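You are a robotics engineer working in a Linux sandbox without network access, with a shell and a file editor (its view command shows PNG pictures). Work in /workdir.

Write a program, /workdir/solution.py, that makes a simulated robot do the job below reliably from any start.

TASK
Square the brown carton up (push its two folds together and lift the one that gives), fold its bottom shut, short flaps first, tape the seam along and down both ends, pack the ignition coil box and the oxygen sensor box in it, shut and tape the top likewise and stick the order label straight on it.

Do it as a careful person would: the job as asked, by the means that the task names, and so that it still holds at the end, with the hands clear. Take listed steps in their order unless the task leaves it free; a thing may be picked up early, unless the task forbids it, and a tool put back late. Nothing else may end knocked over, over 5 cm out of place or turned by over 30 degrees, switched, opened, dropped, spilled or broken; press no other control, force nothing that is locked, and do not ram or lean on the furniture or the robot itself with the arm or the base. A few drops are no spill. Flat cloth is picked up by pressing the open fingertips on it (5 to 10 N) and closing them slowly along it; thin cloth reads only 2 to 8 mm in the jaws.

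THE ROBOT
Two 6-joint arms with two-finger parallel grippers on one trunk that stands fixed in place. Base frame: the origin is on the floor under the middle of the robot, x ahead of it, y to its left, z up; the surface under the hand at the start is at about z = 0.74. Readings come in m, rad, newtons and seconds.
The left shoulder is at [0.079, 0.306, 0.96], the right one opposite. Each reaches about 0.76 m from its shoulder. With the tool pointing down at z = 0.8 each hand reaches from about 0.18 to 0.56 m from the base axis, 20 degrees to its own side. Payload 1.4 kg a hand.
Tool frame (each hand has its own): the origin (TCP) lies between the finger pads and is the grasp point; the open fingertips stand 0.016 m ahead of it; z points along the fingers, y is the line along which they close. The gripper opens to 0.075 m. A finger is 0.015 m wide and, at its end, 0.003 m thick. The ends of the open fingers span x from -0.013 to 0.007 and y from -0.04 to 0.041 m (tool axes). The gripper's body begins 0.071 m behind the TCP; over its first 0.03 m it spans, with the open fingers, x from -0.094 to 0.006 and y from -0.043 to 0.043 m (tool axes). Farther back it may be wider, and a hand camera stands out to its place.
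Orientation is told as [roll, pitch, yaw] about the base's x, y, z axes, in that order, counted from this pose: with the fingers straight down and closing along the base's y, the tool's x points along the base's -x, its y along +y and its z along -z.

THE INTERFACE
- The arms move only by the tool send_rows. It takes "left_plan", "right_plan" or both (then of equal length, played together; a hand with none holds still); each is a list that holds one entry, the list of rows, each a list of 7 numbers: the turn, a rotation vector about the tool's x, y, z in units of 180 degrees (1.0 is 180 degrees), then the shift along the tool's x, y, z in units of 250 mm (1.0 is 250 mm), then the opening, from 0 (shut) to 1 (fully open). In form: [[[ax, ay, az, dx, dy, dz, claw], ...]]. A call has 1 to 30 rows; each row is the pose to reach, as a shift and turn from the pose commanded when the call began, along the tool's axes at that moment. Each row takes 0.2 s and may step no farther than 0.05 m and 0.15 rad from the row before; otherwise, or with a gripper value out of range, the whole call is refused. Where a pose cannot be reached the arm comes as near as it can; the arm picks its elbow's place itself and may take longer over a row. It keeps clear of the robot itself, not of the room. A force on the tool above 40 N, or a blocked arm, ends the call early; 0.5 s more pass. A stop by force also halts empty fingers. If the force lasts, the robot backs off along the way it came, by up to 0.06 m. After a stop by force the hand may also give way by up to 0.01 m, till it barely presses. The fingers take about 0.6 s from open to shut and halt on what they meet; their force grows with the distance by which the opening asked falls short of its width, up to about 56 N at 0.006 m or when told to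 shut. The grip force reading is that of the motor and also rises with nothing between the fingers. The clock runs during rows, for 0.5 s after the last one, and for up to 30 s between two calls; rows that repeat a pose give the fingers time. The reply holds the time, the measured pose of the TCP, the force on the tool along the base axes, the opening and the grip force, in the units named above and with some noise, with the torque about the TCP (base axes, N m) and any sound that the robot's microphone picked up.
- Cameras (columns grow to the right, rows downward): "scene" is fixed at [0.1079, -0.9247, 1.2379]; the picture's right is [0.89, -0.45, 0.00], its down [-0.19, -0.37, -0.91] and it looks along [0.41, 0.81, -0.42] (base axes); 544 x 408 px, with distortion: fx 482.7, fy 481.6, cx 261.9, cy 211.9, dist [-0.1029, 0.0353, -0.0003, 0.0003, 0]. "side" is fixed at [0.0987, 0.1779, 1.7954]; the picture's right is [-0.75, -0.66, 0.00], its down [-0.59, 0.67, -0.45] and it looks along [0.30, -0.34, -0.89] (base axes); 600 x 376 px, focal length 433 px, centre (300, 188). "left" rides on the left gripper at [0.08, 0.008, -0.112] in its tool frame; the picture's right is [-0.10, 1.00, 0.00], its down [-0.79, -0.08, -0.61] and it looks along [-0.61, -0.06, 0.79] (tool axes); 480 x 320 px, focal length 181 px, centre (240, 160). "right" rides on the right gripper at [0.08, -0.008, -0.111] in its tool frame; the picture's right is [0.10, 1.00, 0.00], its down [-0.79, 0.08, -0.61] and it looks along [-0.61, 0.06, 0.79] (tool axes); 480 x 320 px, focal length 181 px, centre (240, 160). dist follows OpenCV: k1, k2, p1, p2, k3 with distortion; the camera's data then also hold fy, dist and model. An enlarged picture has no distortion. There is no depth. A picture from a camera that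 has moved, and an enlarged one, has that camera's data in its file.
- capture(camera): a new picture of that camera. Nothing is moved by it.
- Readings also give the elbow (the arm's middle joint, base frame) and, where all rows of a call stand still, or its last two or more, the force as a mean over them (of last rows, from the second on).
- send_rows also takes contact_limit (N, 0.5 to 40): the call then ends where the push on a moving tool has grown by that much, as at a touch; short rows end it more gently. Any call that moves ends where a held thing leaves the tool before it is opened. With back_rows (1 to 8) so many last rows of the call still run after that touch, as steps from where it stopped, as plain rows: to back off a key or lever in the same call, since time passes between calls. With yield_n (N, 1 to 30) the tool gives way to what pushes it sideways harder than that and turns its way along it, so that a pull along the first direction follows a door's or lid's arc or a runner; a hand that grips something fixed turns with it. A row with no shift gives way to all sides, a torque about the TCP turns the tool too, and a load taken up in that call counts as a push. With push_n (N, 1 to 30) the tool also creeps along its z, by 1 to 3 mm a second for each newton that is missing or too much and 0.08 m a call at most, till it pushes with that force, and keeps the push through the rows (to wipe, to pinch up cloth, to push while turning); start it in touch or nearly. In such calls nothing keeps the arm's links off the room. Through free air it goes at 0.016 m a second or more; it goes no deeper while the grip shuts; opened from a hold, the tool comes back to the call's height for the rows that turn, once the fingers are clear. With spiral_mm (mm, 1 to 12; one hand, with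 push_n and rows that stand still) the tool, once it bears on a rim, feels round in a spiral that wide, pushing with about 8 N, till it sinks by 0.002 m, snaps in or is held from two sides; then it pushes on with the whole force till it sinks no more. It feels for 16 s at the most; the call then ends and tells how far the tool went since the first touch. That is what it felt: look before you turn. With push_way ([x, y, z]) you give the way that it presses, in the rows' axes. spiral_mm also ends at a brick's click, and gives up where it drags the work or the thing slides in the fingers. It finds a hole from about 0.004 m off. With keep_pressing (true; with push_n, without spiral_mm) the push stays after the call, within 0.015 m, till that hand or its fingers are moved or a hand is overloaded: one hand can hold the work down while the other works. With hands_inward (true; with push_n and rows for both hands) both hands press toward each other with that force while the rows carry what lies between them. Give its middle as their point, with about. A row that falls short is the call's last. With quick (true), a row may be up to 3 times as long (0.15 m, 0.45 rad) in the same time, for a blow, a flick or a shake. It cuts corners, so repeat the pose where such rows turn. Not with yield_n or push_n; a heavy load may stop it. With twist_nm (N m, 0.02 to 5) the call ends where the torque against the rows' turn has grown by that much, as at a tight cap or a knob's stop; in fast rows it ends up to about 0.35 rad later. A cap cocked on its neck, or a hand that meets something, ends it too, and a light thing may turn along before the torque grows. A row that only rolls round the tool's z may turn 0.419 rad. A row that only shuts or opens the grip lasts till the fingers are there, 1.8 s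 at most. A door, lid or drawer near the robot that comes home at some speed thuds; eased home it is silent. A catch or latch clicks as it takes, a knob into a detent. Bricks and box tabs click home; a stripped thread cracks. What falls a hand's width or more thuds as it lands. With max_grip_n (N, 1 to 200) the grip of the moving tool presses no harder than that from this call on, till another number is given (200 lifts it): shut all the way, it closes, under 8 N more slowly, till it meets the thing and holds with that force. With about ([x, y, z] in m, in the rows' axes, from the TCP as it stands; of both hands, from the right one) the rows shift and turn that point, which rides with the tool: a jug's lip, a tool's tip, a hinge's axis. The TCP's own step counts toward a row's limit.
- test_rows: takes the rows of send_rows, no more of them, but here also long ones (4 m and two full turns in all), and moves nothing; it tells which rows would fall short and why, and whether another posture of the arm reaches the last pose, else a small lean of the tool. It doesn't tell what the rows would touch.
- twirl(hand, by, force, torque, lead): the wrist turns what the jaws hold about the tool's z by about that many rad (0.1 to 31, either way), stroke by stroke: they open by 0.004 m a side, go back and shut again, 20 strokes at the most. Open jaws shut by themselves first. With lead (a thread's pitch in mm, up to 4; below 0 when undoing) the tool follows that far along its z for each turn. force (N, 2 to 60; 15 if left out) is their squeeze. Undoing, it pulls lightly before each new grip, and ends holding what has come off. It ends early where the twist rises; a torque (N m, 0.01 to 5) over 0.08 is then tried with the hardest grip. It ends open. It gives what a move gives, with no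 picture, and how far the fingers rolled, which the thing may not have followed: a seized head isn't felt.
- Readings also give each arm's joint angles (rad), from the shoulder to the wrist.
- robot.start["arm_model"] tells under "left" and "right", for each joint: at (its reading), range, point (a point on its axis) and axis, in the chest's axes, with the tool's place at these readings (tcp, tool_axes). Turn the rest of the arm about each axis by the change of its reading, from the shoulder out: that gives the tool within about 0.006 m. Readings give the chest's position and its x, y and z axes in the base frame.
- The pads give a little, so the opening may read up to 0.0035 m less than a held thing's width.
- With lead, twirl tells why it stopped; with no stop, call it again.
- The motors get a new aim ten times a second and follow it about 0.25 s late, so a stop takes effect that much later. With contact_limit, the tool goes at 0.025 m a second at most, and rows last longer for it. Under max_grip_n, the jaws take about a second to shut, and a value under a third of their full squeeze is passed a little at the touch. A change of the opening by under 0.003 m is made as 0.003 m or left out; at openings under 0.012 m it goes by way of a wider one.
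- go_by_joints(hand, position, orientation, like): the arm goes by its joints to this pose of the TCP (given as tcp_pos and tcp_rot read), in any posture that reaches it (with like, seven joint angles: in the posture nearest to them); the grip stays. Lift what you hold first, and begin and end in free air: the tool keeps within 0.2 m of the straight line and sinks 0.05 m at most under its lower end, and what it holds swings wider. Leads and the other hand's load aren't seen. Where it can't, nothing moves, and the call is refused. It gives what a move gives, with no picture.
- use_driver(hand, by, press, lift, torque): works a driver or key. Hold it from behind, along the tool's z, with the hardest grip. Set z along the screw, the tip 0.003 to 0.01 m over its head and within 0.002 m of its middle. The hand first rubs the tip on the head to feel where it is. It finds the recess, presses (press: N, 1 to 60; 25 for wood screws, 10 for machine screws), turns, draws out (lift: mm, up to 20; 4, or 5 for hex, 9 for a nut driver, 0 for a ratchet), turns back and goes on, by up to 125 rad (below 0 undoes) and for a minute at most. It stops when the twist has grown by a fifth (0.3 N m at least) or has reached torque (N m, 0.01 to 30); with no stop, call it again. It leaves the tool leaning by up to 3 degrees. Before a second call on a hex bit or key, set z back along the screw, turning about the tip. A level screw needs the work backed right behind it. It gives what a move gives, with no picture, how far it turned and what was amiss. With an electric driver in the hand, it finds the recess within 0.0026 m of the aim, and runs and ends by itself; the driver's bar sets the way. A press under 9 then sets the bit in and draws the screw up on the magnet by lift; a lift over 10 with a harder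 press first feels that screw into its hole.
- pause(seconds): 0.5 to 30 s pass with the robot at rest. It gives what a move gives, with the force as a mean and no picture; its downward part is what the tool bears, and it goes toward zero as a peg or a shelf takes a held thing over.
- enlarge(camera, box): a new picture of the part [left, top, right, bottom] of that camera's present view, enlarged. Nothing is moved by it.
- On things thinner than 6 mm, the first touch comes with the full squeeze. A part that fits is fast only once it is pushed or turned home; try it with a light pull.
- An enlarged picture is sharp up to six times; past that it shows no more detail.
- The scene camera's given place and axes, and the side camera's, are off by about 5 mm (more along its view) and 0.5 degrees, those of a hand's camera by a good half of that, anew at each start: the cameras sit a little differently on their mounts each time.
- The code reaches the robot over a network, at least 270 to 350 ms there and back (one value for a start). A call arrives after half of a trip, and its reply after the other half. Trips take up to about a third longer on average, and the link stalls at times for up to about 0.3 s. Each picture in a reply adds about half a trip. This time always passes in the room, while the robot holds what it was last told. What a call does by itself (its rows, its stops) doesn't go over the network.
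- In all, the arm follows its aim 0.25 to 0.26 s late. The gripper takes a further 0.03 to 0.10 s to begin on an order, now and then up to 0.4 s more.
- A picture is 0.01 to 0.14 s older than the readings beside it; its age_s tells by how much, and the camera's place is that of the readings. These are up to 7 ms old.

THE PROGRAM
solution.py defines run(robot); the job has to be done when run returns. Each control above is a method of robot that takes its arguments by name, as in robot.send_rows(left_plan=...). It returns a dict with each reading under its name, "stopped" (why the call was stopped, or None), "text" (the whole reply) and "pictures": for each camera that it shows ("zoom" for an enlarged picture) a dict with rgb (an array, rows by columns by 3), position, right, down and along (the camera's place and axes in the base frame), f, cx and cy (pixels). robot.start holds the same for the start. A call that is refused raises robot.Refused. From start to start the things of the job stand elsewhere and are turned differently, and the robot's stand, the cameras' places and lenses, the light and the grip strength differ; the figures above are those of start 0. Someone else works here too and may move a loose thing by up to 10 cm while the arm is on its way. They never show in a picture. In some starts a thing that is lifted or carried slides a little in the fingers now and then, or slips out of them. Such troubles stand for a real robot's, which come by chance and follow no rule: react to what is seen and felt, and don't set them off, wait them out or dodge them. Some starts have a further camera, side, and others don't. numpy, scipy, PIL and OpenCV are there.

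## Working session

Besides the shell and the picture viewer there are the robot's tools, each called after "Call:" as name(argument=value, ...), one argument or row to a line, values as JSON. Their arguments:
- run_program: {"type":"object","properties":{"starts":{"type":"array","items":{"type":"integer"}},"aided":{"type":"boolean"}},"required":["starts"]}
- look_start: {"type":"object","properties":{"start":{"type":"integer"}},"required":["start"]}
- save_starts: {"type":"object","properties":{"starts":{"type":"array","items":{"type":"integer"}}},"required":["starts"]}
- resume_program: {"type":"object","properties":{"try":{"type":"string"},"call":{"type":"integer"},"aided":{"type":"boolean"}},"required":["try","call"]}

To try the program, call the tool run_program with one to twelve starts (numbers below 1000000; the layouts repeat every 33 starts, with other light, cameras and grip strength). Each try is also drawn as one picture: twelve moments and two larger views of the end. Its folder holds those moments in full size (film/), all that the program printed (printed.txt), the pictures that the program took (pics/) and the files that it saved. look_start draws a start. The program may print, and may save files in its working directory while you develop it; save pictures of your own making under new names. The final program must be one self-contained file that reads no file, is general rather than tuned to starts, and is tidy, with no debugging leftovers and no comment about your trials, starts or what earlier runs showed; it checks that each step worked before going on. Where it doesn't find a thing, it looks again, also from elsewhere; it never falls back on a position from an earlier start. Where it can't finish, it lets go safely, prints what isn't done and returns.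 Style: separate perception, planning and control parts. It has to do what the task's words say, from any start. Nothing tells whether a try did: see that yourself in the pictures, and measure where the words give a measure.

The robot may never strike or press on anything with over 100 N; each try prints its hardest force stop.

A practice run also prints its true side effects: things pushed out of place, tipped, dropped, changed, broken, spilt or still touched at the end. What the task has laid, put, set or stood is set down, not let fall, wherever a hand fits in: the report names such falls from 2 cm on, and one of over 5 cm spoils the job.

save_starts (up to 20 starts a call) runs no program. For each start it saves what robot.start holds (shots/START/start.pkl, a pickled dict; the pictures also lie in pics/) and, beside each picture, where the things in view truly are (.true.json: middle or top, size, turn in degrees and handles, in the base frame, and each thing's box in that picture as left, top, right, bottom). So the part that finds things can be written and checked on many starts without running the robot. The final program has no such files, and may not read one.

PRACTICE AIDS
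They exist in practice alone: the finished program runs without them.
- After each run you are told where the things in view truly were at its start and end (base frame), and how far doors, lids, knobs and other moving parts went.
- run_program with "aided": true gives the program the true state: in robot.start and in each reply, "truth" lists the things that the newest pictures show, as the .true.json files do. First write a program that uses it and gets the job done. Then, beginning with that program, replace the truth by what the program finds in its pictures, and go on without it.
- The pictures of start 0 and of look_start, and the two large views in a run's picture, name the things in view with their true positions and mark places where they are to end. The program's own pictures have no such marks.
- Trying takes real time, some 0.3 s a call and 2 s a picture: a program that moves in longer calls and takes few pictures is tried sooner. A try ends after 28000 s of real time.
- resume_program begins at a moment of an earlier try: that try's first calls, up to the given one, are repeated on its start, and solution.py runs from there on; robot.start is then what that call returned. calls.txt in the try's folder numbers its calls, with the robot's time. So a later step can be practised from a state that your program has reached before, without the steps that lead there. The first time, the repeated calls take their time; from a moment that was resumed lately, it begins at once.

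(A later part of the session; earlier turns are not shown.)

```bash
cd /workdir && cat src/c_vision.py src/d_plan.py
```

```text
def ramp_up(v, low, high):
    return np.clip((v - low) / (high - low), 0, 1)


def sample(image, U):
    U = np.clip(U, -9, 9999).astype(np.float32)
    if not U.size:
        return np.zeros(U.shape[:-1], np.float32)
    flat = U.reshape(len(U), -1, 2)
    return cv2.remap(image, flat[..., 0], flat[..., 1], cv2.INTER_LINEAR, borderMode=cv2.BORDER_CONSTANT).reshape(U.shape[:-1])


def grid(x, y, step, z):
    return np.stack(np.meshgrid(np.arange(x[0], x[1] + 1e-6, step), np.arange(y[0], y[1] + 1e-6, step), z), -1)[:, :, 0]


class Picture:
    """A picture with its camera's pose, its colours and the depth of what hides the view."""

    def __init__(self, data, camera):
        self.camera, self.rgb = camera, data['rgb']
        u, _, v = np.linalg.svd(np.column_stack([data['right'], data['down'], data['along']]))
        self.told = self.T = pose(u @ v, data['position'])
        self.focal = vec(data['f'], data.get('fy', data['f']))
        self.centre = vec(data['cx'], data['cy']) - 0.5
        self.dist = data.get('dist', [0] * 5)
        self.size = self.rgb.shape[1::-1]
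        r, g, b = cv2.split(np.log(cv2.GaussianBlur(self.rgb.astype(np.float32), (0, 0), 0.6) + 12))
        self.light, self.warm, self.green = (r + g + b) / 3, r - b, g - (r + b) / 2
        self.free = np.full(self.light.shape, 9, np.float32)
        self.maps = {}

    def bend(self, x, y):
        k1, k2, p1, p2, k3 = self.dist
        r = np.minimum(x * x + y * y, 1.5)
        g = 1 + k1 * r + k2 * r * r + k3 * r ** 3
        return np.stack([x * g + 2 * p1 * x * y + p2 * (r + 2 * x * x), y * g + p1 * (r + 2 * y * y) + 2 * p2 * x * y], -1)

    def project(self, P, T=None):
        T = self.T if T is None else T
        C = (np.asarray(P) - T[:3, 3]) @ T[:3, :3]
        depth = np.maximum(C[..., 2], 0.005)
        return self.bend(C[..., 0] / depth, C[..., 1] / depth) * self.focal + self.centre

    def rays(self, U):
        want = p = (U - self.centre) / self.focal
        for _ in range(3):
            p = p + want - self.bend(p[..., 0], p[..., 1])
        D = np.concatenate([p, np.ones_like(p[..., :1])], -1) @ self.T[:3, :3].T
        return D / np.linalg.norm(D, axis=-1, keepdims=True)

    def range_to(self, P):
        return np.linalg.norm(P - self.T[:3, 3], axis=-1)

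    def shows(self, P):
        return sample(self.free, self.project(P)) > self.range_to(P)

    def hide(self, centres, radii):
        """Notes how far the view reaches before it meets the trunk or one of these balls."""
        w, h = self.size[0] // 4, self.size[1] // 4
        U = (np.stack(np.meshgrid(np.arange(w), np.arange(h)), -1) + 0.5) * self.size / (w, h) - 0.5
        rays, offset = self.rays(U.reshape(-1, 2)), centres - self.T[:3, 3]
        along = rays @ offset.T
        inside = radii ** 2 - (offset ** 2).sum(1) + along ** 2
        depth = np.where((inside > 0) & (along > 0), along - np.sqrt(np.abs(inside)), 9).min(-1)
        depth = np.min([depth] + [part.hit(self.T[:3, 3], rays)[0] for part in TRUNK_PARTS], 0).reshape(h, w).astype(np.float32)
        self.free = cv2.erode(cv2.resize(depth, self.size, interpolation=cv2.INTER_NEAREST), np.ones((5, 5)),
                              borderType=cv2.BORDER_CONSTANT, borderValue=0)

    def table_colour(self):
        """Brightness and hue of the commonest colour where the table lies."""
        P = grid((0.33, 0.7), (-0.6, 0.35), 0.01, TABLE).reshape(-1, 3)
        U = self.project(P[self.shows(P)])
        if len(U) < 50:
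            return None
        C = np.column_stack([sample(c, U) for c in (self.light, self.warm, self.green)])
        C = C[(C[:, 0] > np.percentile(C[:, 0], 80) - 0.6) & (np.abs(C[:, 1] - 0.06) < 0.22) & (np.abs(C[:, 2] - 0.01) < 0.06)]
        if len(C) < 50:
            return None
        return np.median(C[C[:, 1] < np.percentile(C[:, 1], 15) + 0.1], 0)

    def colour(self, name):
        """How much each pixel looks like that colour, from 0 to 1."""
        if name not in self.maps:
            light, warm, green = self.light - self.grey[0], self.warm - self.grey[1], self.green - self.grey[2]
            plain = ramp_up(np.abs(warm), 0.25, 0.15) * ramp_up(np.abs(green), 0.12, 0.06)
            self.maps[name] = {
                'brown': lambda: ramp_up(warm, 0.09, 0.24) * ramp_up(green / np.maximum(warm, 0.2), -0.2, -0.1),
                'red': lambda: ramp_up(warm / 2 - green, 0.12, 0.32) * ramp_up(green / np.maximum(warm, 0.2), -0.1, -0.25),
                'blue': lambda: ramp_up(-warm, 0.12, 0.32) * ramp_up(green + warm / 2, 0.05, -0.03),
                'green': lambda: ramp_up(green - np.abs(warm) / 5, 0.04, 0.15),
                'white': lambda: ramp_up(light, 0.05, 0.25) * plain,
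                'dark': lambda: ramp_up(light, -0.15, -0.4) * plain,
            }[name]().astype(np.float32)
        return self.maps[name]


def nudged(T, twist):
    return pose(from_rotvec(twist[3:]) @ T[:3, :3], T[:3, 3] + twist[:3])


def first_hit(picture, U, parts, poses):
    """For each pixel: the distance to the nearest part, its index and its normal."""
    rays, eye = picture.rays(U), picture.T[:3, 3]
    hits = [part.hit((eye - T[:3, 3]) @ T[:3, :3], rays @ T[:3, :3]) for part, T in zip(parts, poses)]
    depth = np.array([d for d, _ in hits])
    index, each = depth.argmin(0), np.arange(len(U))
    return depth[index, each], index, np.array([n @ T[:3, :3].T for (_, n), T in zip(hits, poses)])[index, each]


class Edges:
    """Points on the edges of the parts that a picture should show."""

    def __init__(self, picture, parts, poses, unseen_too=False):
        self.picture, rows = picture, []
        for k, (part, T) in enumerate(zip(parts, poses)):
            eye = (picture.T[:3, 3] - T[:3, 3]) @ T[:3, :3]
            facing = part.normals @ eye > part.offsets
            for a, b, f, g in part.edges:
                if facing[f] != facing[g] or (facing[f] and part.normals[f] @ part.normals[g] < 0.5):
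                    A, B = part.corners[a], part.corners[b]
                    sweep = np.cross(unit(A - eye), unit(B - eye))
                    count = int(min(np.linalg.norm(sweep) * picture.focal[0] / 6, np.linalg.norm(B - A) / 0.007) + 0.5)
                    out = T[:3, :3] @ unit(sweep) * np.sign(sweep @ (A - part.corners.mean(0)) + 1e-12)
                    rows += [(k, *(A + (B - A) * (i + 0.5) / count), *out) for i in range(count)]
        rows = np.array(rows).reshape(-1, 7)
        self.part, self.local, self.out = rows[:, 0].astype(int), rows[:, 1:4], rows[:, 4:]
        P = self.points(poses)
        self.U, self.depth = picture.project(P), picture.range_to(P)
        self.normal = picture.project(P + self.out * 1e-4) - self.U
        self.normal /= np.linalg.norm(self.normal, axis=1, keepdims=True) + 1e-12
        (d0, _, _), (d1, k1, n1), (d2, k2, n2) = (first_hit(picture, self.U + s * self.normal, parts, poses) for s in (-0.01, -1.3, 1.3))
        colours = np.array([part.colour for part in parts])
        self.colour = colours[self.part]
        self.outline = np.isinf(d2) | (colours[k2] != self.colour)
        d3, k3, _ = first_hit(picture, self.U + 4 * self.normal, parts, poses)
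        step = self.outline | ((n1 * n2).sum(1) < 0.95) | (np.minimum(d2, 9) - self.depth > 0.02)
        self.outline &= np.isinf(d3) | (colours[k3] != self.colour)
        keep = (d0 > self.depth - 0.002) & step & (unseen_too | picture.shows(P))
        for name in ('part', 'local', 'out', 'U', 'depth', 'normal', 'colour', 'outline'):
            setattr(self, name, getattr(self, name)[keep])

    def points(self, poses):
        T = np.array(poses)[self.part]
        return np.einsum('nij,nj->ni', T[:, :3, :3], self.local) + T[:, :3, 3]

    def offsets(self, poses, camera):
        return ((self.picture.project(self.points(poses), camera) - self.U) * self.normal).sum(1)

    def evidence(self, reach):
        """How much the picture looks like each edge, pixel by pixel across it."""
        picture, k = self.picture, np.arange(-reach, reach + 1)[None, :, None]
        if not len(self.U):
            return np.zeros((0, 2 * reach + 1), np.float32)
        line = self.U[:, None] + k * self.normal[:, None]
        beside = self.normal[:, None, ::-1] * (1.5, -1.5)

        def profile(image, kernel):
            return cv2.filter2D(sum(sample(image, line + s * beside) for s in (-1, 0, 1)) / 3, -1, np.float32([kernel]))
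        slope = np.abs(profile(picture.light, (1, 0, -1)))
        peak = slope / (slope + 0.05) * (slope / (cv2.dilate(slope, np.ones((1, 3))) + 1e-6)) ** 3 * ramp_up(slope, 0.01, 0.03)
        score = 0.6 * peak
        for name in set(self.colour):
            step = np.clip(profile(picture.colour(name), (0.2, 0.3, 0.5, 0, -0.5, -0.3, -0.2)), 0, 1)
            rows = self.outline & (self.colour == name)
            score[rows] = (step ** 2 * (0.6 + 0.6 * peak) + 0.2 * peak)[rows]
        return score * (sample(picture.free, line) > self.depth[:, None])


def settle(J, evidence, prior, mean, starts, widths):
    """From each start, the change that draws the edges onto the evidence; gives the best and its information."""
    reach = evidence.shape[1] // 2
    k, rows = np.arange(-reach, reach + 1, dtype=np.float32), np.arange(len(J))
    trust = min(0.6, 120 / max(len(J), 1))
    for width in widths:
        kernel = np.exp(-0.5 * (k[np.abs(k) <= 3 * width + 1] / width) ** 2)[None]
        mass, moment = (cv2.filter2D(e, -1, kernel, borderType=cv2.BORDER_CONSTANT) for e in (evidence, evidence * k))
        for _ in range(4):
            at = np.clip(starts @ J.T + reach, 0, 2 * reach - 1e-3)
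            i, part = at.astype(int), at % 1
            m, s = (t[rows, i] * (1 - part) + t[rows, i + 1] * part for t in (mass, moment))
            weight = trust * m / (m + 0.3 + 0.1 * width) / max(width / 2, 0.8) ** 2
            information = (J.T * weight[:, None]) @ J + prior
            starts = np.linalg.solve(information, ((weight * s / (m + 1e-9)) @ J + prior @ mean)[..., None])[..., 0]
    score = trust * np.log1p(m / 0.4).sum(1) - 0.5 * (((starts - mean) @ prior) * (starts - mean)).sum(1)
    return starts[score.argmax()], information[score.argmax()]


def fit(things, spreads, pictures, doubt):
    """Moves the things' states and the cameras until the edges match.

    doubt is the covariance of the cameras' poses. Gives the cameras' twists, the covariance of states and
    twists, and for each thing the share of its outline that was found.
    """
    parts = [part for thing in things for part in thing.parts]
    owner = np.concatenate([[i] * len(thing.parts) for i, thing in enumerate(things)])
    cuts = np.cumsum([len(thing.state) for thing in things])
    first, cameras = np.concatenate([thing.state for thing in things]), [p.T for p in pictures]
    covariance = block_diag(np.diag(np.maximum(np.concatenate(spreads), 1e-5) ** 2), doubt)
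    prior, root, n = np.linalg.inv(covariance), np.linalg.cholesky(covariance), cuts[-1]

    def posed(x):
        return [T for thing, state in zip(things, np.split(first + x[:n], cuts)) for T in thing.poses(state)]

    def aimed(x):
        return [nudged(T, twist) for T, twist in zip(cameras, x[n:].reshape(-1, 6))]
    x, rng = np.zeros(len(prior)), np.random.default_rng(0)
    for scatter, count, widths in ((1, 40, (12, 7, 4, 2.5)), (0.4, 16, (6, 3, 1.5)), (0, 1, (2, 1.2)), (0, 1, (1,))):
        poses = posed(x)
        for picture, T in zip(pictures, aimed(x)):
            picture.T = T
        edges = [Edges(picture, parts, poses) for picture in pictures]
        J = []
        for i, step in enumerate(np.eye(len(x)) * 1e-4):
            moved = posed(x + step) if i < n else poses
            J.append(np.concatenate([e.offsets(moved, T) for e, T in zip(edges, aimed(x + step))]) / 1e-4)
        J = np.array(J).T
        if len(J) < 10:
            return np.zeros(len(doubt)), covariance, np.zeros(len(things))
        reach = int(min(110, 8 + 3 * widths[0] + 2.5 * scatter * np.median(np.linalg.norm(J @ root, axis=1))))
        evidence = np.vstack([e.evidence(reach) for e in edges])
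        starts = rng.normal(size=(count, len(x))) @ root.T * scatter * np.linspace(0, 1.5, count)[:, None]
        change, information = settle(J, evidence, prior, -x, starts, widths)
        x = x + change
    for thing, state in zip(things, np.split(first + x[:n], cuts)):
        thing.state = state
    for picture, T in zip(pictures, aimed(x)):
        picture.T = T
    found = evidence[:, reach - 2:reach + 3].max(1) > 0.25
    whose = np.concatenate([np.where(e.outline, owner[e.part], -1) for e in edges])
    return x[n:], np.linalg.inv(information), np.array([found[whose == i].sum() / ((whose == i).sum() + 3) for i in range(len(things))])


def likely_places(thing, pictures, count=3):
    """Places over the table where a patch of the first part's colour and size shows."""
    corners = thing.corners()
    patch = np.vstack([c for c, part in zip(corners, thing.parts) if isinstance(thing, Carton) or part is thing.parts[0]])
    P = grid((0.12, 0.95), (-0.85, 0.5), 0.01, patch[:, 2].mean())
    seen = [p.shows(P) for p in pictures]
    share = sum(sample(p.colour(thing.parts[0].colour), p.project(P)) * s for p, s in zip(pictures, seen)) / (sum(seen) + 0.5)
    size = np.linalg.norm(patch[:, :2].std(0)) / 0.025
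    blob = cv2.GaussianBlur(share ** 2, (0, 0), size) - cv2.GaussianBlur(share ** 2, (0, 0), 2 * size)
    peaks = np.where(blob >= cv2.dilate(blob, np.ones((11, 11))), blob, -1).ravel()
    return P.reshape(-1, 3)[np.argsort(-peaks)[:count], :2], apply(inv(thing.frame), patch.mean(0))


def search(thing, pictures, yaws):
    """Puts the thing where its outline fits the pictures best, anywhere on the table."""
    places, middle = likely_places(thing, pictures)
    margin = 0.03 * np.linalg.norm(np.ptp(np.vstack(thing.corners()), axis=0)) + 0.003
    shifts = grid(both(5 * margin), both(5 * margin), margin, 0).reshape(-1, 1, 3)
    best = -np.inf, thing.state
    for place in places:
        for yaw in yaws:
            state = np.r_[place - (rot(Z, yaw) @ middle)[:2], yaw, thing.state[3:]]
            poses, score = thing.poses(state), np.zeros(len(shifts))
            for picture in (p for p in pictures if p.shows(vec(*place, TABLE + middle[2]) + 2 * shifts).any()):
                edges = Edges(picture, thing.parts, poses, unseen_too=True)
                chosen = np.flatnonzero(edges.outline)[::edges.outline.sum() // 50 + 1]
                for name in set(edges.colour[chosen]):
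                    rows = chosen[edges.colour[chosen] == name]
                    P, out = edges.points(poses)[rows] + shifts, edges.out[rows] * margin
                    inside, outside = (sample(picture.colour(name), picture.project(P + s * out)) for s in (-1, 1))
                    score += ((inside - outside * 0.8 - 0.1) * picture.shows(P)).sum(1) / len(chosen)
            if score.max() > best[0]:
                state[:2] += shifts[score.argmax(), 0, :2]
                best = score.max(), state
    thing.state = best[1]
    return best[0]


def table_edge(pictures, things):
    """The table's near edge as a frame whose x points onto the table: the nearest clear line before the things."""
    along = np.arange(-0.6, 0.35, 0.01)
    depths, slopes = np.arange(0.12, 0.42, 0.002), np.arange(-0.3, 0.3, 0.005)
    P = grid((-0.1, 0.64), (along[0], along[-1]), 0.002, TABLE)
    votes, seen = 0, 0.3
    for picture in pictures:
        U, shown = picture.project(P), cv2.erode(picture.shows(P).astype(np.float32), np.ones((3, 15)))
        slope = sum(np.abs(cv2.filter2D(cv2.blur(sample(c, U), (1, 5)), -1, np.float32([(-1, -1, 0, 1, 1)]))) * w
                    for c, w in ((picture.light, 1), (picture.warm, 2)))
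        slope = np.maximum(slope - cv2.blur(slope, (21, 1)), 0)
        votes, seen = votes + cv2.dilate(slope / (slope + 0.06), np.ones((1, 3))) * shown, seen + shown
    votes = (votes / seen)[::5].astype(np.float32)
    lines = depths[:, None, None] + slopes[:, None] * along
    support = votes[np.arange(len(along)), np.round((lines + 0.1) / 0.002).astype(int)].mean(-1)
    for thing in things:
        support *= depths[:, None] + slopes * thing.state[1] < thing.state[0] - 0.02
    i, j = np.unravel_index((support * (1 + 3 * depths[:, None])).argmax(), support.shape)
    return flat_pose(depths[i], 0, -math.atan(slopes[j]))




def hand_balls(width):
    """Balls (x, y, z, radius) in the tool frame that cover the gripper and its camera."""
    finger = [(0.002, 0.001, 0.011, 0.006), (-0.006, 0.003, -0.004, 0.011), (-0.01, 0.007, -0.025, 0.016),
              (-0.03, 0.006, -0.025, 0.012), (-0.01, 0.012, -0.052, 0.02), (-0.048, 0.01, -0.048, 0.015),
              (-0.083, 0.01, -0.06, 0.015)]
    balls = [(x, s * (y + width / 2), z, r) for x, y, z, r in finger for s in (1, -1)]
    balls += [(x, y, -0.076, 0.016) for x in (-0.008, -0.044, -0.08) for y in (-0.03, 0, 0.03)]
    balls += [(-0.044, 0, -0.11, 0.033), (-0.044, 0, -0.166, 0.04), (0.01, 0, -0.123, 0.012), (0.045, 0, -0.123, 0.012),
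              (0.085, 0, -0.123, 0.024)]
    return np.array(balls)


def arm_balls(kin, Q, balls):
    """Centres (postures x balls x 3) and radii of the balls that cover an arm and what it carries."""
    (shoulder, elbow, wrist, centre), R, tcp = kin.chain(Q)
    across = np.cross(Z, (shoulder - kin.base) / kin.offset)
    motor = np.cross(across, (wrist - centre) / kin.link)
    links = [elbow + (wrist - elbow) * s for s in (0, 0.25, 0.5, 0.75, 1)] + [(shoulder + elbow) / 2, centre + motor * 0.064]
    centres = np.concatenate([np.stack(links, 1), np.einsum('nij,mj->nmi', R, balls[:, :3]) + tcp[:, None]], 1)
    return centres, np.r_[0.055, 0.04, 0.04, 0.04, 0.045, 0.045, 0.035, balls[:, 3]]


def clearance(kin, Q, balls, blocks, other=None):
    """For each posture, the least gap to the table, the trunk, the blocks and the other arm's balls."""
    P, r = arm_balls(kin, np.atleast_2d(Q), balls)
    gaps = [P[..., 2] - TABLE] + [b.distance(P) for b in TRUNK + list(blocks)]
    if other is not None:
        gaps.append((cdist(P.reshape(-1, 3), other[0][0]) - other[1]).min(1).reshape(P.shape[:2]))
    return (np.min(gaps, 0) - r).min(1)


def route(kin, q0, q1, room, margin=0.035):
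    """A short, smooth way between two postures that keeps the margin where it can; room(Q) gives the gaps."""
    s = np.linspace(0, 1, 25)[:, None]
    line = q0 + (q1 - q0) * s
    ends = room(line[[0, -1]])
    want = np.minimum(margin, np.minimum(ends[0] + 0.15 * s, ends[1] + 0.15 * (1 - s)))[:, 0]
    if np.all(room(line) >= want - 0.003):
        return line
    low, high = np.minimum(kin.range[:, 0] + 0.06, line.min(0)), np.maximum(kin.range[:, 1] - 0.06, line.max(0))
    low[2] = min(0.75, line[:, 2].min())
    bumps = np.sin(math.pi * s * (1, 2, 3)) / (1, 2, 3)
    rng, best = np.random.default_rng(0), np.zeros((3, 6))
    for spread in (0.4, 0.3, 0.2, 0.15, 0.1, 0.07, 0.05):
        bends = best + rng.normal(size=(70, 3, 6)) * spread * rng.uniform(0, 1.5, (70, 1, 1))
        bends[0] = best
        Q = np.clip(line + bumps @ bends, low, high)
        short = np.maximum(0, want - room(Q.reshape(-1, 6)).reshape(len(Q), -1))
        cost = np.linalg.norm(np.diff(Q, axis=1), axis=2).sum(1) + 20 * short.sum(1) + 150 * short.max(1)
        best, way = bends[cost.argmin()], Q[cost.argmin()]
    return way
```

```bash
cd /workdir && cat old/src/c_control.py old/src/d_job.py
```

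```text
class Hand:
    """What is known of one arm: its last order and its last readings."""

    def __init__(self, side, start):
        self.side = side
        self.kin = Kinematics(start['arm_model'][side], vec(*start['chest position']))
        self.read(start)
        self.cmd = self.pose.copy()
        self.claw = min(1.0, self.width / 0.075)

    def read(self, reply):
        s = self.side
        if s + '_tcp_pos' not in reply:
            return
        self.pose = pose(from_rpy(reply[s + '_tcp_rot']), reply[s + '_tcp_pos'])
        self.q = np.array(reply[s + '_joint angles'])[Kinematics.USED]
        self.force = np.array(reply[s + '_ft_force'])
        self.width = reply[s + '_gripper_width']
        self.squeeze = reply[s + '_finger_force']

    load = np.zeros((0, 4))

    def balls(self):
        return np.vstack([hand_balls(max(self.width, self.claw * 0.075)), self.load])

    def within_reach(self, T):
        q, margin = self.kin.ik(T)
        if margin > 0.01:
            return T
        near = self.kin.fk(np.clip(q, self.kin.range[:, 0] + 0.01, self.kin.range[:, 1] - 0.01))
        if gap(near, T)[0] > 0.015:
            raise RuntimeError('%s hand cannot reach %s %s' % (self.side, T[:3, 3], self.kin.ik(T)))
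        return near


class Rig:
    """Turns poses into rows and keeps the hands' state."""

    def __init__(self, robot):
        self.robot = robot
        self.left, self.right = Hand('left', robot.start), Hand('right', robot.start)
        self.reply = robot.start

    def take(self, reply):
        self.reply = reply
        self.left.read(reply)
        self.right.read(reply)
        return reply

    def play(self, plans, **options):
        """plans: {hand: [(pose, claw), ...]}, one entry a row."""
        count = max(len(p) for p in plans.values())
        plans = {h: [(h.within_reach(T), claw) for T, claw in plan] for h, plan in plans.items()}
        for first in range(0, count, 30):
            args, last = {}, {}
            for hand, plan in plans.items():
                plan = (plan + [plan[-1]] * count)[first:min(first + 30, count)]
                back = inv(hand.cmd)
                rows = []
                for T, claw in plan:
                    D = back @ T
                    rows.append([float(v) for v in (*(rotvec(D[:3, :3]) / math.pi), *(D[:3, 3] / 0.25), min(1, max(0, claw)))])
                args[hand.side + '_plan'] = [rows]
                last[hand] = plan[-1]
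            reply = self.take(self.robot.send_rows(**args, **options))
            for hand, (T, claw) in last.items():
                hand.cmd, hand.claw = (hand.pose.copy() if reply['stopped'] else T.copy()), claw
            if 'approached as far as' in reply['text']:
                for hand in last:
                    hand.cmd = hand.pose.copy()
                raise RuntimeError('a row fell short')
            if reply['stopped']:
                break
        return reply

    def move(self, goals, step=0.03, turn=0.12, settle=0, **options):
        """goals: {hand: [pose or (pose, claw), ...]}; the hands pass their way points together."""
        plans = {h: [] for h in goals}
        now = {h: (h.cmd, h.claw) for h in goals}
        for i in range(max(len(g) for g in goals.values())):
            nxt = {h: g[min(i, len(g) - 1)] for h, g in goals.items()}
            nxt = {h: g if isinstance(g, tuple) else (g, now[h][1]) for h, g in nxt.items()}
            n = max(1, *(math.ceil(max(d / step, a / turn) - 1e-6) for d, a in (gap(now[h][0], nxt[h][0]) for h in goals)))
            for h in goals:
                (A, a), (B, b) = now[h], nxt[h]
                plans[h] += [(blend(A, B, k / n), a + (b - a) * k / n) for k in range(1, n + 1)]
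            now = nxt
        for h in goals:
            plans[h] += [plans[h][-1]] * settle
        return self.play(plans, **options)

    def grip(self, claws, rows=4, **options):
        return self.play({h: [(h.cmd, c)] * rows for h, c in claws.items()}, **options)

    def room(self, hand, blocks, load=None):
        """The function that tells the gaps of that arm's postures to the blocks and to the other arm."""
        other = self.left if hand is self.right else self.right
        still = arm_balls(other.kin, other.kin.ik(other.cmd)[0][None], other.balls())
        return lambda Q: clearance(hand.kin, Q, hand.balls(), blocks, still)

    def travel(self, hand, goal, blocks, then=(), **options):
        """Goes round the blocks to the goal, and on through the poses in then."""
        room = self.room(hand, blocks)
        way = route(hand.kin, hand.kin.ik(hand.cmd)[0], hand.kin.ik(hand.within_reach(goal))[0], room)
        log('      route', hand.side, np.round(room(way)[[0, -1]], 3), round(room(way)[2:-2].min(), 3))
        poses, kept = [hand.kin.fk(q) for q in way], [hand.cmd]
        for T, after in zip(poses[1:], poses[2:]):
            d, a = gap(kept[-1], after)
            if d > 0.035 or a > 0.13:
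                kept.append(T)
        return self.move({hand: kept[1:] + [goal, *then]}, step=0.035, turn=0.13, **options)
TIP = vec(0.002, 0, 0.016)


GUN_ROLL = vec(0.035, 0.0075, 0)
GUN_ROLLER = vec(0.1415, -0.0505, 0)
GUN_WEIGHT = 4.7


def push(h, T, F, at=TIP):
    return shifted(h.kin.loaded(T, (F, apply(T, at))), np.asarray(F) * 0.0004)


def gun_grasp(flip, t):
    return pose(tool_axes((math.sin(rad(t)), 0, -math.cos(rad(t))), X if flip else -X), (-0.055, -0.0125, 0))


def with_gun(h, G, g, *loads):
    return h.kin.loaded(G @ g, (Z * GUN_WEIGHT, apply(G, (0.02, 0, 0))), *loads)


def park_gun(rig, G):
    R = rig.right
    roll = apply(G, GUN_ROLL)
    Rp = rot(Z, rad(35))
    P = pose(Rp, vec(np.clip(roll[0], .42, .50), -.57, .769) - Rp @ GUN_ROLL)
    g = gun_grasp(0, 10)
    R.claw = 1
    rig.move({R: joint_path(R, eased(R, shifted(G @ g, Z * .08))) + [shifted(G @ g, -Z * .004)]})
    rig.grip({R: 0}, max_grip_n=200)
    rig.move({R: [with_gun(R, shifted(G, Z * .025), g), with_gun(R, shifted(P, Z * .025), g), shifted(P @ g, -Z * .004)]}, step=.02)
    rig.grip({R: 1})
    rig.move({R: [eased(R, shifted(R.cmd, Z * .08))]})
    return P


def eased(h, T, want=0.08, at=(0, 0, 0)):
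    """T, leaned away from the shoulder as far as is needed to reach it."""
    side = np.cross(unit((T[:3, 3] - h.kin.base) * (1, 1, 0)), Z)
    turns = [rot(side, rad(a)) @ T[:3, :3] for a in range(0, 70, 2)]
    tries = [pose(R, apply(T, at) - R @ at) for R in turns]
    return next((U for U in tries if h.kin.ik(U)[1] > want), T)


def item_grasp(flip, t):
    return pose(tool_axes((math.sin(rad(t)), 0, -math.cos(rad(t))), X if flip else -X), (0, 0, 0.006))


def move_item(rig, h, A, B, width):
    g = next(g for g in (item_grasp(f, s * t) for t in (0, 15, 30, 45) for s in (1, -1) for f in (0, 1)) if h.kin.ik(A @ g)[1] > .1)
    a = A @ g
    b = max((B @ pose(rot(Z, k * math.pi), 0) @ g for k in (0, 1)), key=lambda T: h.kin.ik(T)[1])
    h.claw = 1
    rig.move({h: joint_path(h, eased(h, shifted(a, Z * .08))) + [a]})
    rig.grip({h: 0}, max_grip_n=15); log('width', h.width)
    rig.move({h: [eased(h, shifted(a, Z * .08))]})
    rig.move({h: joint_path(h, eased(h, shifted(b, Z * .08))) + [shifted(b, Z * .004)]}); show(rig, 'put', h.side[0])
    rig.grip({h: 1})
    rig.move({h: [eased(h, shifted(b, Z * .08))]})


def slide_carton(rig, C, W):
    L, R = rig.left, rig.right
    spot = {L: vec(-0.06, 0, 0.012), R: vec(0.19, 0, 0.012)}
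    def at(h, F, dz=0):
        p = apply(F, spot[h]) + Z * dz
        out = unit((p - h.kin.base) * (1, 1, 0))
        o = tool_axes(-Z + out * max(.1, 3 * (np.linalg.norm((p - h.kin.base)[:2]) - .38)), -out)
        return pose(o, p - o @ TIP)
    L.claw = R.claw = 0
    rig.move({h: joint_path(h, at(h, C, .06)) + [at(h, C, .0)] for h in spot})
    rig.move({h: [push(h, at(h, C), -7 * Z)] for h in spot}, step=.01); show(rig, 'press')
    n = 8
    way = [blend(C, W, k / n) for k in range(n + 1)]
    rig.move({h: [push(h, at(h, F), -7 * Z + 3.5 * unit(at(h, F)[:3, 3] - at(h, E)[:3, 3])) for E, F in zip(way, way[1:])] for h in spot}, step=.008); show(rig, 'slid')
    rig.move({h: [at(h, W), at(h, W, .06)] for h in spot}, step=.015)


def square_up(rig, C, over=152):
    L, R = rig.left, rig.right
    ex, ey = C[:3, 0], C[:3, 1]
    def at(x, y, z): return apply(C, (x, y, z))
    def ori(t, f=3): return rot(ex, rad(f)) @ tool_axes(-Z * math.cos(rad(t)) + ex * math.sin(rad(t)), -ey)
    def tp(o, p, f): return pose(o, p - o @ f)
    lead = {L: TIP - Y * .003, R: TIP + Y * .007}
    PL, PR = tp(ori(30), at(-.12, 0, .022), lead[L]), tp(ori(-45), at(.27, 0, .028), lead[R])
    L.claw, R.claw = 0, .008 / .075
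    rig.move({L: joint_path(L, shifted(PL, Z * .04)) + [PL], R: joint_path(R, shifted(PR, Z * .04)) + [PR]}, max_grip_n=15)
    for h in (L, R):
        rig.move({h: [shifted(h.cmd, (0, 0, -0.04))]}, contact_limit=4); show(rig, 'down', h.side[0])
    TL, TR = shifted(L.pose, ex * .013), shifted(R.pose, -ex * .013)
    floor = {L: apply(L.pose, lead[L])[2] - .003, R: apply(R.pose, lead[R])[2] - .009}
    rig.move({L: [push(L, TL, ex * F - 3 * Z) for F in (2, 7)], R: [push(R, TR, -ex * F - 3 * Z) for F in (2, 7)]}, step=.007); show(rig, 'pinch')
    tips = {h: apply(inv(C), apply(h.pose, lead[h])) for h in (L, R)}
    log(tips[L], tips[R], floor)
    half = (tips[R][0] - tips[L][0] + .0056 - .36) / 2
    def left(t, F, back=0, up=0):
        p = at(tips[L][0] - .0028 - back, tips[L][1], 0) * (1, 1, 0) + Z * (floor[L] + .003 + up)
        return push(L, tp(ori(t), p, lead[L]), F * ex - 3 * Z * (F > 0))
    def right(th, t, radial, along, r=.15):
        c, s = math.cos(rad(th)), math.sin(rad(th))
        p = at(tips[R][0] + .0028 - .15 + r * c, tips[R][1], 0) * (1, 1, 0) + Z * (floor[R] + .004 + r * s)
        return push(R, tp(ori(-t, 3 + th / 10), p, lead[R]), -radial * (ex * c + Z * s) + along * (Z * c - ex * s), lead[R])
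    way = ((2, 22, -2), (8, 22, .8), (14, 16, 1), (22, 11, 1.2), (33, 9, 1.4), (45, 8, 1.6))
    rig.move({R: [right(th, 45, a, b) for th, a, b in way], L: [left(30 - th / 6, a * math.cos(rad(th))) for th, a, b in way]}, step=.008)
    show(rig, 'at45'); log(np.linalg.norm(apply(L.pose, lead[L]) - apply(R.pose, lead[R])))
    way = ((60, 45, 4), (75, 45, 2.5), (90, 45, 1), (103, 40, .5))
    rig.move({R: [right(th, t, 7, 1.7) for th, t, F in way], L: [left(24, F) for th, t, F in way]}, step=.008); show(rig, 'at103')
    rig.move({L: [left(24, 0, .04, .03), left(24, 0, .14, .13)]}); show(rig, 'left off')
    rig.move({R: [right(115, 33, 5, 1.8), right(127, 26, 3.5, 2), right(140, 20, 2, 2), right(over, 15, 1, 2)]}, step=.008); show(rig, 'over')
    rig.move({R: [right(th, 15, 0, 0, r) for th, r in ((135, .155), (120, .16), (105, .17), (95, .19))]}, step=.012); show(rig, 'free')


def pinch_pose(c, psi, side, al, a0, beta, flat, out=0.0):
    ey = rot(Z, psi) @ Y; ex = rot(Z, psi) @ X; inward = -side * ey
    z = math.cos(beta) * (rot(ey, al + a0) @ ex) + math.sin(beta) * inward
    R = tool_axes(z, flat * inward)
    return pose(R, vec(*c) + side * ey * (0.105 + out) - R @ TIP)


def flap_grasp(p, psi, pitch, r=.05):
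    ex = rot(Z, psi) @ X
    zt = ex * math.cos(rad(pitch)) - Z * math.sin(rad(pitch))
    return pose(tool_axes(zt, np.cross(ex, Z)), p - zt * r)


def stand_up(rig, H, psi, c, ps):
    L, R = rig.left, rig.right
    G = flap_grasp
    ex, ey = rot(Z, psi) @ X, rot(Z, psi) @ Y
    A = shifted(G(H, psi, 25), -Z * .018)
    R.claw = 1
    up = G(H + Z * .09 - ex * .02, psi, 45, .09)
    rig.move({R: joint_path(R, up) + [shifted(A, -ex * .055 + Z * .03), shifted(A, -ex * .045 + Z * .005), A]}); show(rig, 'pre', 'r')
    rig.move({R: [(G(H, psi, 15), .25)]}, step=.004, max_grip_n=200)
    rig.grip({R: 0}, rows=2); show(rig, 'grip', 'r'); log(R.width, R.squeeze)
    def at(x, y, z): return (H + ex * x + ey * y) * (1, 1, 0) + Z * (TABLE + z)
    rig.move({R: [G(at(0, .008, .19), psi, 38), G(at(.01, .016, .228), psi, 60), G(at(.02, .016, .25), psi, 78)]}, step=.012, turn=.08); show(rig, 'hang', 'r')
    e2 = rot(Z, ps) @ X
    def roll(al):
        a = rad(al + 40)
        return c - e2 * .075 - e2 * .232 * math.cos(a) + Z * .232 * math.sin(a)
    rig.move({R: [G(roll(72) + Z * .025, ps, 78)]}, step=.012, turn=.06); show(rig, 'carried', 'r')
    left = np.cross(Z, e2)
    rig.move({R: [G(roll(al) + left * s, ps, 78) for al, s in ((74, .003), (82, .008), (90, .012))]}, step=.008); show(rig, 'down', 'r')
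    rig.grip({R: .5}, rows=2)
    rig.move({R: [eased(R, shifted(R.cmd, Z * .06))]}, step=.015); show(rig, 'free', 'r')
```

```bash
cd /workdir && cat old/exp/dev.py
```

```text
import os, time, pickle, json
np.set_printoptions(precision=4, suppress=True, linewidth=200)
_log = open('log.txt', 'w')
def log(*a):
    print(*a, file=_log, flush=True)
_n = [0]
def keep(p, tag):
    _n[0] += 1
    name = 'v%03d_%s' % (_n[0], tag)
    cv2.imwrite(name + '.png', p['rgb'][:, :, ::-1])
    json.dump({k: (v.tolist() if hasattr(v, 'tolist') else v) for k, v in p.items() if k != 'rgb'}, open(name + '.json', 'w'))
    return p
def show(rig, tag='', hands='lr'):
    for h in (rig.left, rig.right):
        if h.side[0] in hands:
            log(tag, h.side[0], 'p', np.round(h.pose[:3,3],3), 'err', np.round(1000*(h.pose[:3,3]-h.cmd[:3,3])), 'rot', np.round(np.degrees(rotvec(h.pose[:3,:3]@h.cmd[:3,:3].T)),1), 'F', h.force, 'w', h.width, 'm %.2f'%h.kin.ik(h.cmd)[1], (rig.reply['stopped'] or '')[:90])
_fixed = {}
def zoom(robot, cam, P, size, tag='z'):
    if cam in ('left','right'):
        p = robot.capture(camera=cam)['pictures'][cam]
    else:
        if cam not in _fixed:
            _fixed[cam] = robot.start['pictures'][cam] if cam in robot.start.get('pictures',{}) else robot.capture(camera=cam)['pictures'][cam]
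        p = _fixed[cam]
    d = np.asarray(P) - p['position']; z = d @ p['along']
    u = p['f']*(d@p['right'])/z + p['cx']; v = p['f']*(d@p['down'])/z + p['cy']; r = p['f']*size/2/z
    H, W = p['rgb'].shape[:2]
    box = [int(max(0,u-r*W/H)), int(max(0,v-r)), int(min(W,u+r*W/H)), int(min(H,v+r))]
    r = robot.enlarge(camera=cam, box=box)
    note_truth(r)
    return keep(r['pictures']['zoom'], tag)
TRUTH = {}
def note_truth(r):
    t = r.get('truth')
    if t is None: return
    TRUTH['_now'] = []
    for x in (t['things'] if isinstance(t, dict) else t):
        TRUTH[x['name']] = x; TRUTH['_now'].append(x['name'])
def angles(r=None, tag=''):
    if r is not None: note_truth(r)
    s = ''
    for n in sorted(TRUTH.get('_now', [])):
        x = TRUTH[n]
        if 'now' in x: s += ' %s=%.0f' % (''.join(w[0] for w in n.split()[2:]), x['now'])
        elif n == 'brown carton': s += ' C=%s yaw %.0f tilt %s' % (x['centre'], x['yaw'], x['tilt'])
    log(tag, '   T:', s)
def save_state(rig, name, **kw):
    pickle.dump(dict(hands={h.side: dict(h.__dict__) | {'kin': h.kin.__dict__} for h in (rig.left, rig.right)}, kw=kw), open(name + '.pkl', 'wb'))
    log('STATE', name, 'time', rig.reply.get('time_s'))
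def load_state(robot, path):
    d = pickle.load(open('/workdir/runs/' + path + '.pkl', 'rb'))
    rig = Rig.__new__(Rig); rig.robot = robot; rig.reply = robot.start
    for side, hd in d['hands'].items():
        h = Hand.__new__(Hand); h.__dict__.update(hd); h.kin = Kinematics.__new__(Kinematics); h.kin.__dict__.update(hd['kin']); setattr(rig, side, h)
    return rig, d['kw']
def tip_pose(R, tip, at=(-0.003, 0, 0.016)):
    return pose(R, np.asarray(tip) - R @ np.asarray(at))
def carton_from_truth():
    a, b = TRUTH['brown carton left wall'], TRUTH['brown carton inside']
    R = rot(Z, rad(b['yaw']))
    return pose(R, vec(*(np.array(a['centre']) + R @ vec(0.030, 0, 0))[:2], 0.74))
_rec = open('rec.pkl', 'wb')
_play = Rig.play
def _play2(self, plans, **o):
    r = _play(self, plans, **o)
    pickle.dump(dict(cmd={h.side: h.cmd for h in (self.left, self.right)}, moved=[h.side for h in plans], r={k: v for k, v in r.items() if k not in ('pictures', 'text')}), _rec); _rec.flush()
    return r
Rig.play = _play2
def brief(r=None):
    if r is not None: note_truth(r)
    s = ''
    for n in sorted(TRUTH.get('_now', [])):
        x = TRUTH[n]
        if 'now' in x and (abs(x['now']) > 0.5 and n not in ('brown carton back wall','brown carton right wall')): s += ' %s=%.0f' % (''.join(w[0] for w in n.split()[2:]), x['now'])
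        elif n == 'brown carton': s += ' C=%s y%.0f t%s' % (x['centre'], x['yaw'], x['tilt'])
    return s
def angles(r=None, tag=''): log(tag, '   T:', brief(r))
def show(rig, tag='', hands='lr'):
    s = str(tag)
    for h in (rig.left, rig.right):
        if h.side[0] in hands:
            s += ' | %s %s e%s F%s' % (h.side[0], np.round(h.pose[:3,3]*1000).astype(int).tolist(), np.round(1000*(h.pose[:3,3]-h.cmd[:3,3])).astype(int).tolist(), np.round(h.force).astype(int).tolist())
    log(s.replace(', ', ' '), brief(rig.reply).replace(', ', ' '), (rig.reply['stopped'] or '')[:70])
_play3 = Rig.play
def _play4(self, plans, **o):
    n=max(len(p) for p in plans.values()); Q={h:np.array([h.kin.ik(T)[0] for T,_ in ((plans.get(h) or [(h.cmd,0)])+[(plans.get(h) or [(h.cmd,0)])[-1]]*n)[:n]]) for h in (self.left,self.right)}
    B={h:arm_balls(h.kin,Q[h],hand_balls(h.width)) for h in Q}
    for h in plans:
        c=min((b.distance(B[h][0])-B[h][1]).min() for b in TRUNK)
        if c<.02: log('   !! trunk',h.side,round(c,3))
    (P,a),(S,b)=B.values(); c=(np.linalg.norm(P[:,:,None]-S[:,None],axis=3)-a[:,None]-b).min()
    if c<.02: log('   !! arms',round(c,3))
    try: r = _play3(self, plans, **o)
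    except RuntimeError: log('   TEXT',[l for l in self.reply['text'].split('\n') if 'as far as' in l]); raise
    extra = [l for l in r['text'].split('\n') if not l.startswith(('left_','right_','chest','time_s','left joints','right joints','stopped in row','truth'))]
    if extra: log('   TEXT', str(extra)[:400])
    return r
Rig.play = _play4
def gunpose(c,phi,s,z,lam):
    w=vec(math.cos(phi),math.sin(phi),0); u=np.cross(Z,w)
    gx=-Z*math.cos(lam)-u*math.sin(lam); R=np.column_stack([gx,np.cross(-w,gx),-w])
    return pose(R,vec(*c,z)+u*s-R@vec(.1415,-.0505,0))
def gun_truth():
    t=TRUTH.get('red tape gun'); return t and (t['centre'],t['yaw'],t['tilt'])
def joint_path(h,T,n=8):
    q0=h.kin.ik(h.cmd)[0]; q1=h.kin.ik(T)[0]
    return [h.kin.fk(q0+(q1-q0)*k/n) for k in range(1,n+1)]
def thing(n):
    t=TRUTH[n]; return pose(rot(Z,rad(t['yaw'])),t['centre'])
def lying_from_truth():
    t=TRUTH['brown carton']; return pose(rot(Z,rad(t['yaw'])),(*t['centre'][:2],0.74))
def standing_from_truth():
    a,b=TRUTH['brown carton'],TRUTH['brown carton back wall']
    psi=rad(a['yaw']+90); c=(vec(*a['centre'])+vec(*b['centre']))/2
    return pose(rot(Z,psi),(c[0],c[1],c[2]+.051))
def on_wall(h):
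    t=TRUTH.get('brown carton %s wall'%h.side,TRUTH['brown carton'])
    return np.round((apply(h.pose,TIP)-t['centre'])*1000).astype(int).tolist()
def creases():
    """name -> (crease midpoint, inward normal) of the standing carton, from truth."""
    t=TRUTH['brown carton']; th=rad(TRUTH['brown carton left wall']['now'])
    cx=rot(Z,rad(t['yaw']))@X; ex=np.cross(Z,cx); c=vec(*t['centre'])+Z*.051
    d=cx*math.cos(th)+ex*math.sin(th); n=np.cross(d,Z)
    return dict(front=(c,ex),back=(c+.15*d,-ex),left=(c-.105*cx+.075*d,n),right=(c+.105*cx+.075*d,-n))
def held(H,n,a,cam,r=.045,s=.035,lean=0):
    u=Z*math.cos(rad(a))+n*math.sin(rad(a))
    return pose(tool_axes(-u-cam*math.tan(rad(lean)),cam),H+u*r+cam*s)
def flaps():
    return ' '.join('%s=%.0f'%(''.join(w[0] for w in n.split()[2:]),x['now']) for n,x in sorted(TRUTH.items()) if 'now' in x and abs(x['now'])>1.5 and n not in ('brown carton back wall','brown carton right wall'))
def ramp(h,H,n,x,z,lam,F,s=0,yaw=0):
    c=vec(-.003-s*.707,0,.016-s*.707)
    o=tool_axes(-Z-n*math.tan(rad(lam)),rot(Z,rad(yaw))@-n)
    return push(h,eased(h,pose(o,H+n*x+Z*z-o@c),.1,c),F,c)
def arc(a,r=.075,t=.004): return r*math.sin(rad(a))-t*math.cos(rad(a)), r*math.cos(rad(a))+t*math.sin(rad(a))
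def standing_frame():
    cr=creases(); c=(cr['back'][0]+cr['front'][0])/2; ex=cr['front'][1]
    return pose(np.column_stack([ex,np.cross(Z,ex),Z]),c)
def others(top=.075):
    B=[Block(thing('leaflet') if 'leaflet' in TRUTH else pose(rot(Z,rad(-89)),(.723,-.099,.873)),(-.21,-.1,-.135),(.21,.1,.135))]
    if top is not None: B.append(Block(standing_frame(),(-.08,-.115,-.18),(.08,.115,top)))
    return B
def end_grip(H,n,ey,a,ins=.03,r=.068,p=5):
    u=Z*math.cos(rad(a))+n*math.sin(rad(a))
    o=tool_axes(-ey-u*math.tan(rad(p)),-u)
    return pose(o,H+u*r+ey*(.105-ins)-o@TIP)
def twist(h,T,F,M,at):
    a=unit(np.cross(M,Z)); f=np.cross(M,a)/.2
    return shifted(h.kin.loaded(T,(F,at),(f,at+a*.1),(-f,at-a*.1)),F*.0004)
def long_flap(rig,side,W=None,W2=None):
    L=rig.left; L.claw=1
    H,n=creases()[side]; ey=np.cross(Z,n)*(1 if side=='front' else -1)
    rig.travel(L,end_grip(H,n,ey,0,-.04),others(),[end_grip(H,n,ey,0)]); show(rig,'pre','l')
    rig.grip({L:0},rows=4,max_grip_n=200); show(rig,'grip','l'); log(L.width)
    if W is not None:
        ey=W[:3,1]; n=W[:3,0]*(1 if side=='front' else -1); H=W[:3,3]-n*.075
        rig.move({L:[end_grip(H,n,ey,0)]},step=.008); show(rig,'set','l')
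    rig.move({L:[twist(L,end_grip(H,n,ey,a),-Z*(M/.15+1.5),np.cross(Z,n)*M,H+ey*.05) for a,M in ((10,.3),(20,.6),(30,.8),(45,.55),(60,.55),(70,.55),(77,.55))]},step=.008,turn=.08); show(rig,'rolled','l')
    rig.take(robot_.pause(seconds=10))
    rig.move({L:[end_grip(H,n,ey,45)]},step=.008,turn=.1); show(rig,'back','l')
    if W2 is not None:
        ey=W2[:3,1]; n=W2[:3,0]*(1 if side=='front' else -1); H=W2[:3,3]-n*.075
        rig.move({L:[end_grip(H,n,ey,45)]},step=.008,turn=.06); show(rig,'turned','l')
    rig.grip({L:.3},rows=3)
    rig.move({L:[end_grip(H,n,ey,45,-.04)]},step=.015); show(rig,'free','l')

GUN_BALLS=np.array([(.035,.0075,0,.062),(.1,-.02,0,.04),(.138,-.045,0,.033),(-.06,-.0125,0,.025),(-.1,-.0125,0,.025),(-.14,-.0125,0,.025)])
def lp(L,W,x,z,F,w=.075,y=.06):
    o=tool_axes(-Z-W[:3,1]*math.tan(rad(33)),W[:3,1])
    return push(L,pose(o,apply(W,(x,y,z))-o@TIP),F),w/.075
def take_gun(rig,G):
    R=rig.right; g=gun_grasp(1,15); R.claw=1
    rig.travel(R,eased(R,shifted(G@g,Z*.08)),others(),[shifted(G@g,-Z*.004)]); show(rig,'gun','r')
    rig.grip({R:0},max_grip_n=200); log(R.width)
    g=inv(G)@R.pose; g[2,3]=0
    rig.move({R:[with_gun(R,shifted(G,Z*.06),g)]},step=.015)
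    R.load=np.c_[apply(inv(g),GUN_BALLS[:,:3]),GUN_BALLS[:,3]]
    return g
def drop_gun(rig,G,g):
    R=rig.right
    rig.travel(R,with_gun(R,shifted(G,Z*.06),g),others(),[with_gun(R,shifted(G,Z*.01),g)]); rig.move({R:[shifted(G@g,-Z*.002)]},step=.01)
    rig.grip({R:1}); R.load=np.zeros((0,4)); rig.move({R:[eased(R,shifted(R.cmd,Z*.08))]})
def straddle(rig,W):
    L=rig.left; L.claw=1
    rig.travel(L,lp(L,W,-.005,.1,0*Z)[0],others(.06),[lp(L,W,-.005,.045,0*Z)]); show(rig,'pre','l')
    rig.move({L:[lp(L,W,-.005,z,-V*Z,w) for z,V,w in ((.038,3,.065),(.03,7,.05),(.022,11,.04),(.012,15,.033),(.004,19,.03))]},step=.008); show(rig,'shut','l')
def tape(rig,W,g,look):
    L,R=rig.left,rig.right; phi=math.atan2(W[1,0],W[0,0]); ex,ey=W[:3,0],W[:3,1]; z0=W[2,3]
    def T(s,z,lam,fu=0,fz=0):
        G=gunpose(W[:2,3],phi,s,z0+z,rad(lam)); F=ey*fu+Z*fz
        return shifted(with_gun(R,G,g,(F,apply(G,GUN_ROLLER))),F*.0004)
    def go(*ws,**k):
        rig.move({R:[T(*w) for w in ws]},step=.008,turn=.06,**k); G=R.pose@inv(g)
        u=inv(W)[:3,:3]@G[:3,0]
        log(ws[-1],'roller',np.round(1000*apply(inv(W),apply(G,GUN_ROLLER))),'lean %.0f'%math.degrees(math.atan2(-u[1],-u[2])),R.force,brief(rig.reply)[:36])
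    rig.travel(R,T(-.15,-.02,-3),others(.01),[T(-.14,-.06,-3)])
    go((-.121,-.06,-3,6)); go((-.121,-.012,-3,6))
    go((-.125,-.012,-3),(-.125,.018,0),(-.10,.02,3)); go((-.10,.014,3,0,-5))
    go((-.01,.014,5,0,-5)); look()
    o=tool_axes(-Z-ey*math.tan(rad(40))-ex*math.tan(rad(22)),ey)
    def hold(z,F): return push(L,pose(o,apply(W,(.058,-.02,z))-o@TIP),F),0
    rig.move({L:[lp(L,W,-.005,.008,0*Z,.03),lp(L,W,.0,.04,0*Z,.03),lp(L,W,.09,.04,0*Z,.0,.04),hold(.03,0*Z),hold(.002,-3*Z),hold(.002,-18*Z)]},step=.015); show(rig,'hold','l')
    go((.05,.014,25,0,-5),(.103,.014,48,0,-5)); look()
    go((.10,.02,50),(.13,.02,54),(.13,-.014,56))
    rig.move({L:[hold(.002,-18*Z+2*ey)]})
    go((.121,-.014,56,-6)); go((.121,-.06,56,-6)); look()
    go((.121,-.06,46,-6)); go((.121,-.06,38,-6)); go((.121,-.06,30,-6))
    rig.move({L:[hold(.002,-18*Z)]})
    go((.15,-.05,35),(.15,.06,30),(.05,.09,15)); 
    rig.move({L:[hold(.002,0*Z),hold(.05,0*Z),(eased(L,shifted(hold(.06,0*Z)[0],ex*.03+ey*.12)),0)]},step=.015); show(rig,'off','l')
def box_frame():
    a,b=vec(*TRUTH['brown carton']['centre']),vec(*TRUTH['brown carton back wall']['centre'])
    ex=unit((b-a)*(1,1,0)); ex*=np.sign(ex[0]+.5*ex[1])
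    return pose(np.column_stack([ex,np.cross(Z,ex),Z]),(a+b)/2+Z*.051)
def turn_box(rig,W,W2):
    L,R=rig.left,rig.right; L.claw=R.claw=0
    def at(h,F,out=0,up=0,f=0):
        s=1 if h is L else -1; ey=F[:3,1]; p=apply(F,(s*.055,s*(.112+out),-.02+up))
        o=tool_axes(-Z-s*ey*(.55 if h is L else .1),-F[:3,0] if h is L else ey)
        return push(h,eased(h,pose(o,p-o@TIP),.1,TIP),-s*ey*f)
    for h in (L,R): rig.travel(h,at(h,W,.03,.05),[Block(W,(-.08,-.11,-.18),(.08,.11,0))]+others(None),[at(h,W,.025)])
    way=[blend(W,W2,k/6) for k in range(7)]
    rig.move({h:[at(h,F,0,0,2) for F in way] for h in (L,R)},step=.008); show(rig,'turned')
    rig.move({h:[at(h,W2,.03)] for h in (L,R)},step=.01)
def flip(rig,W,look):
    L,R=rig.left,rig.right; ex,ey=W[:3,0],W[:3,1]; O=W[:3,3]*(1,1,0)+Z*TABLE
    def at(h,x,z,out=0,f=0,lift=0):
        s=1 if h is L else -1
        o=tool_axes(-s*ey*.76-Z*(.6 if h is L else .55)+ex*(.2 if h is L else .35),-ex)
        return push(h,pose(o,O+ex*x+Z*z+s*ey*(.109+out)-o@TIP),-s*ey*f+Z*lift)
    def both(*ws,step=.008): rig.move({h:[at(h,*w) for w in ws] for h in (L,R)},step=step); show(rig,ws[-1])
    both((-.055,.17,.04),(-.055,.11,.025),step=.02)
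    both((-.055,.11,0,2),(-.055,.11,0,6))
    both((-.045,.15,0,6,.5),(-.02,.195,0,6,.5)); look()
    both((.01,.17,0,6,.5),(.025,.134,0,6,0)); look()
    both((.025,.134,0,0),(.025,.134,.02),(-.01,.072,.02)); 
    both((-.01,.072,0,2),(-.01,.072,0,6))
    both((-.005,.11,0,6,.5),(0,.15,0,6,.5)); look()
    both((.01,.125,0,6,.5),(.02,.102,0,6,0)); 
    both((.02,.102,0,0),(.02,.102,.03),(.0,.2,.08),step=.012); look()
```

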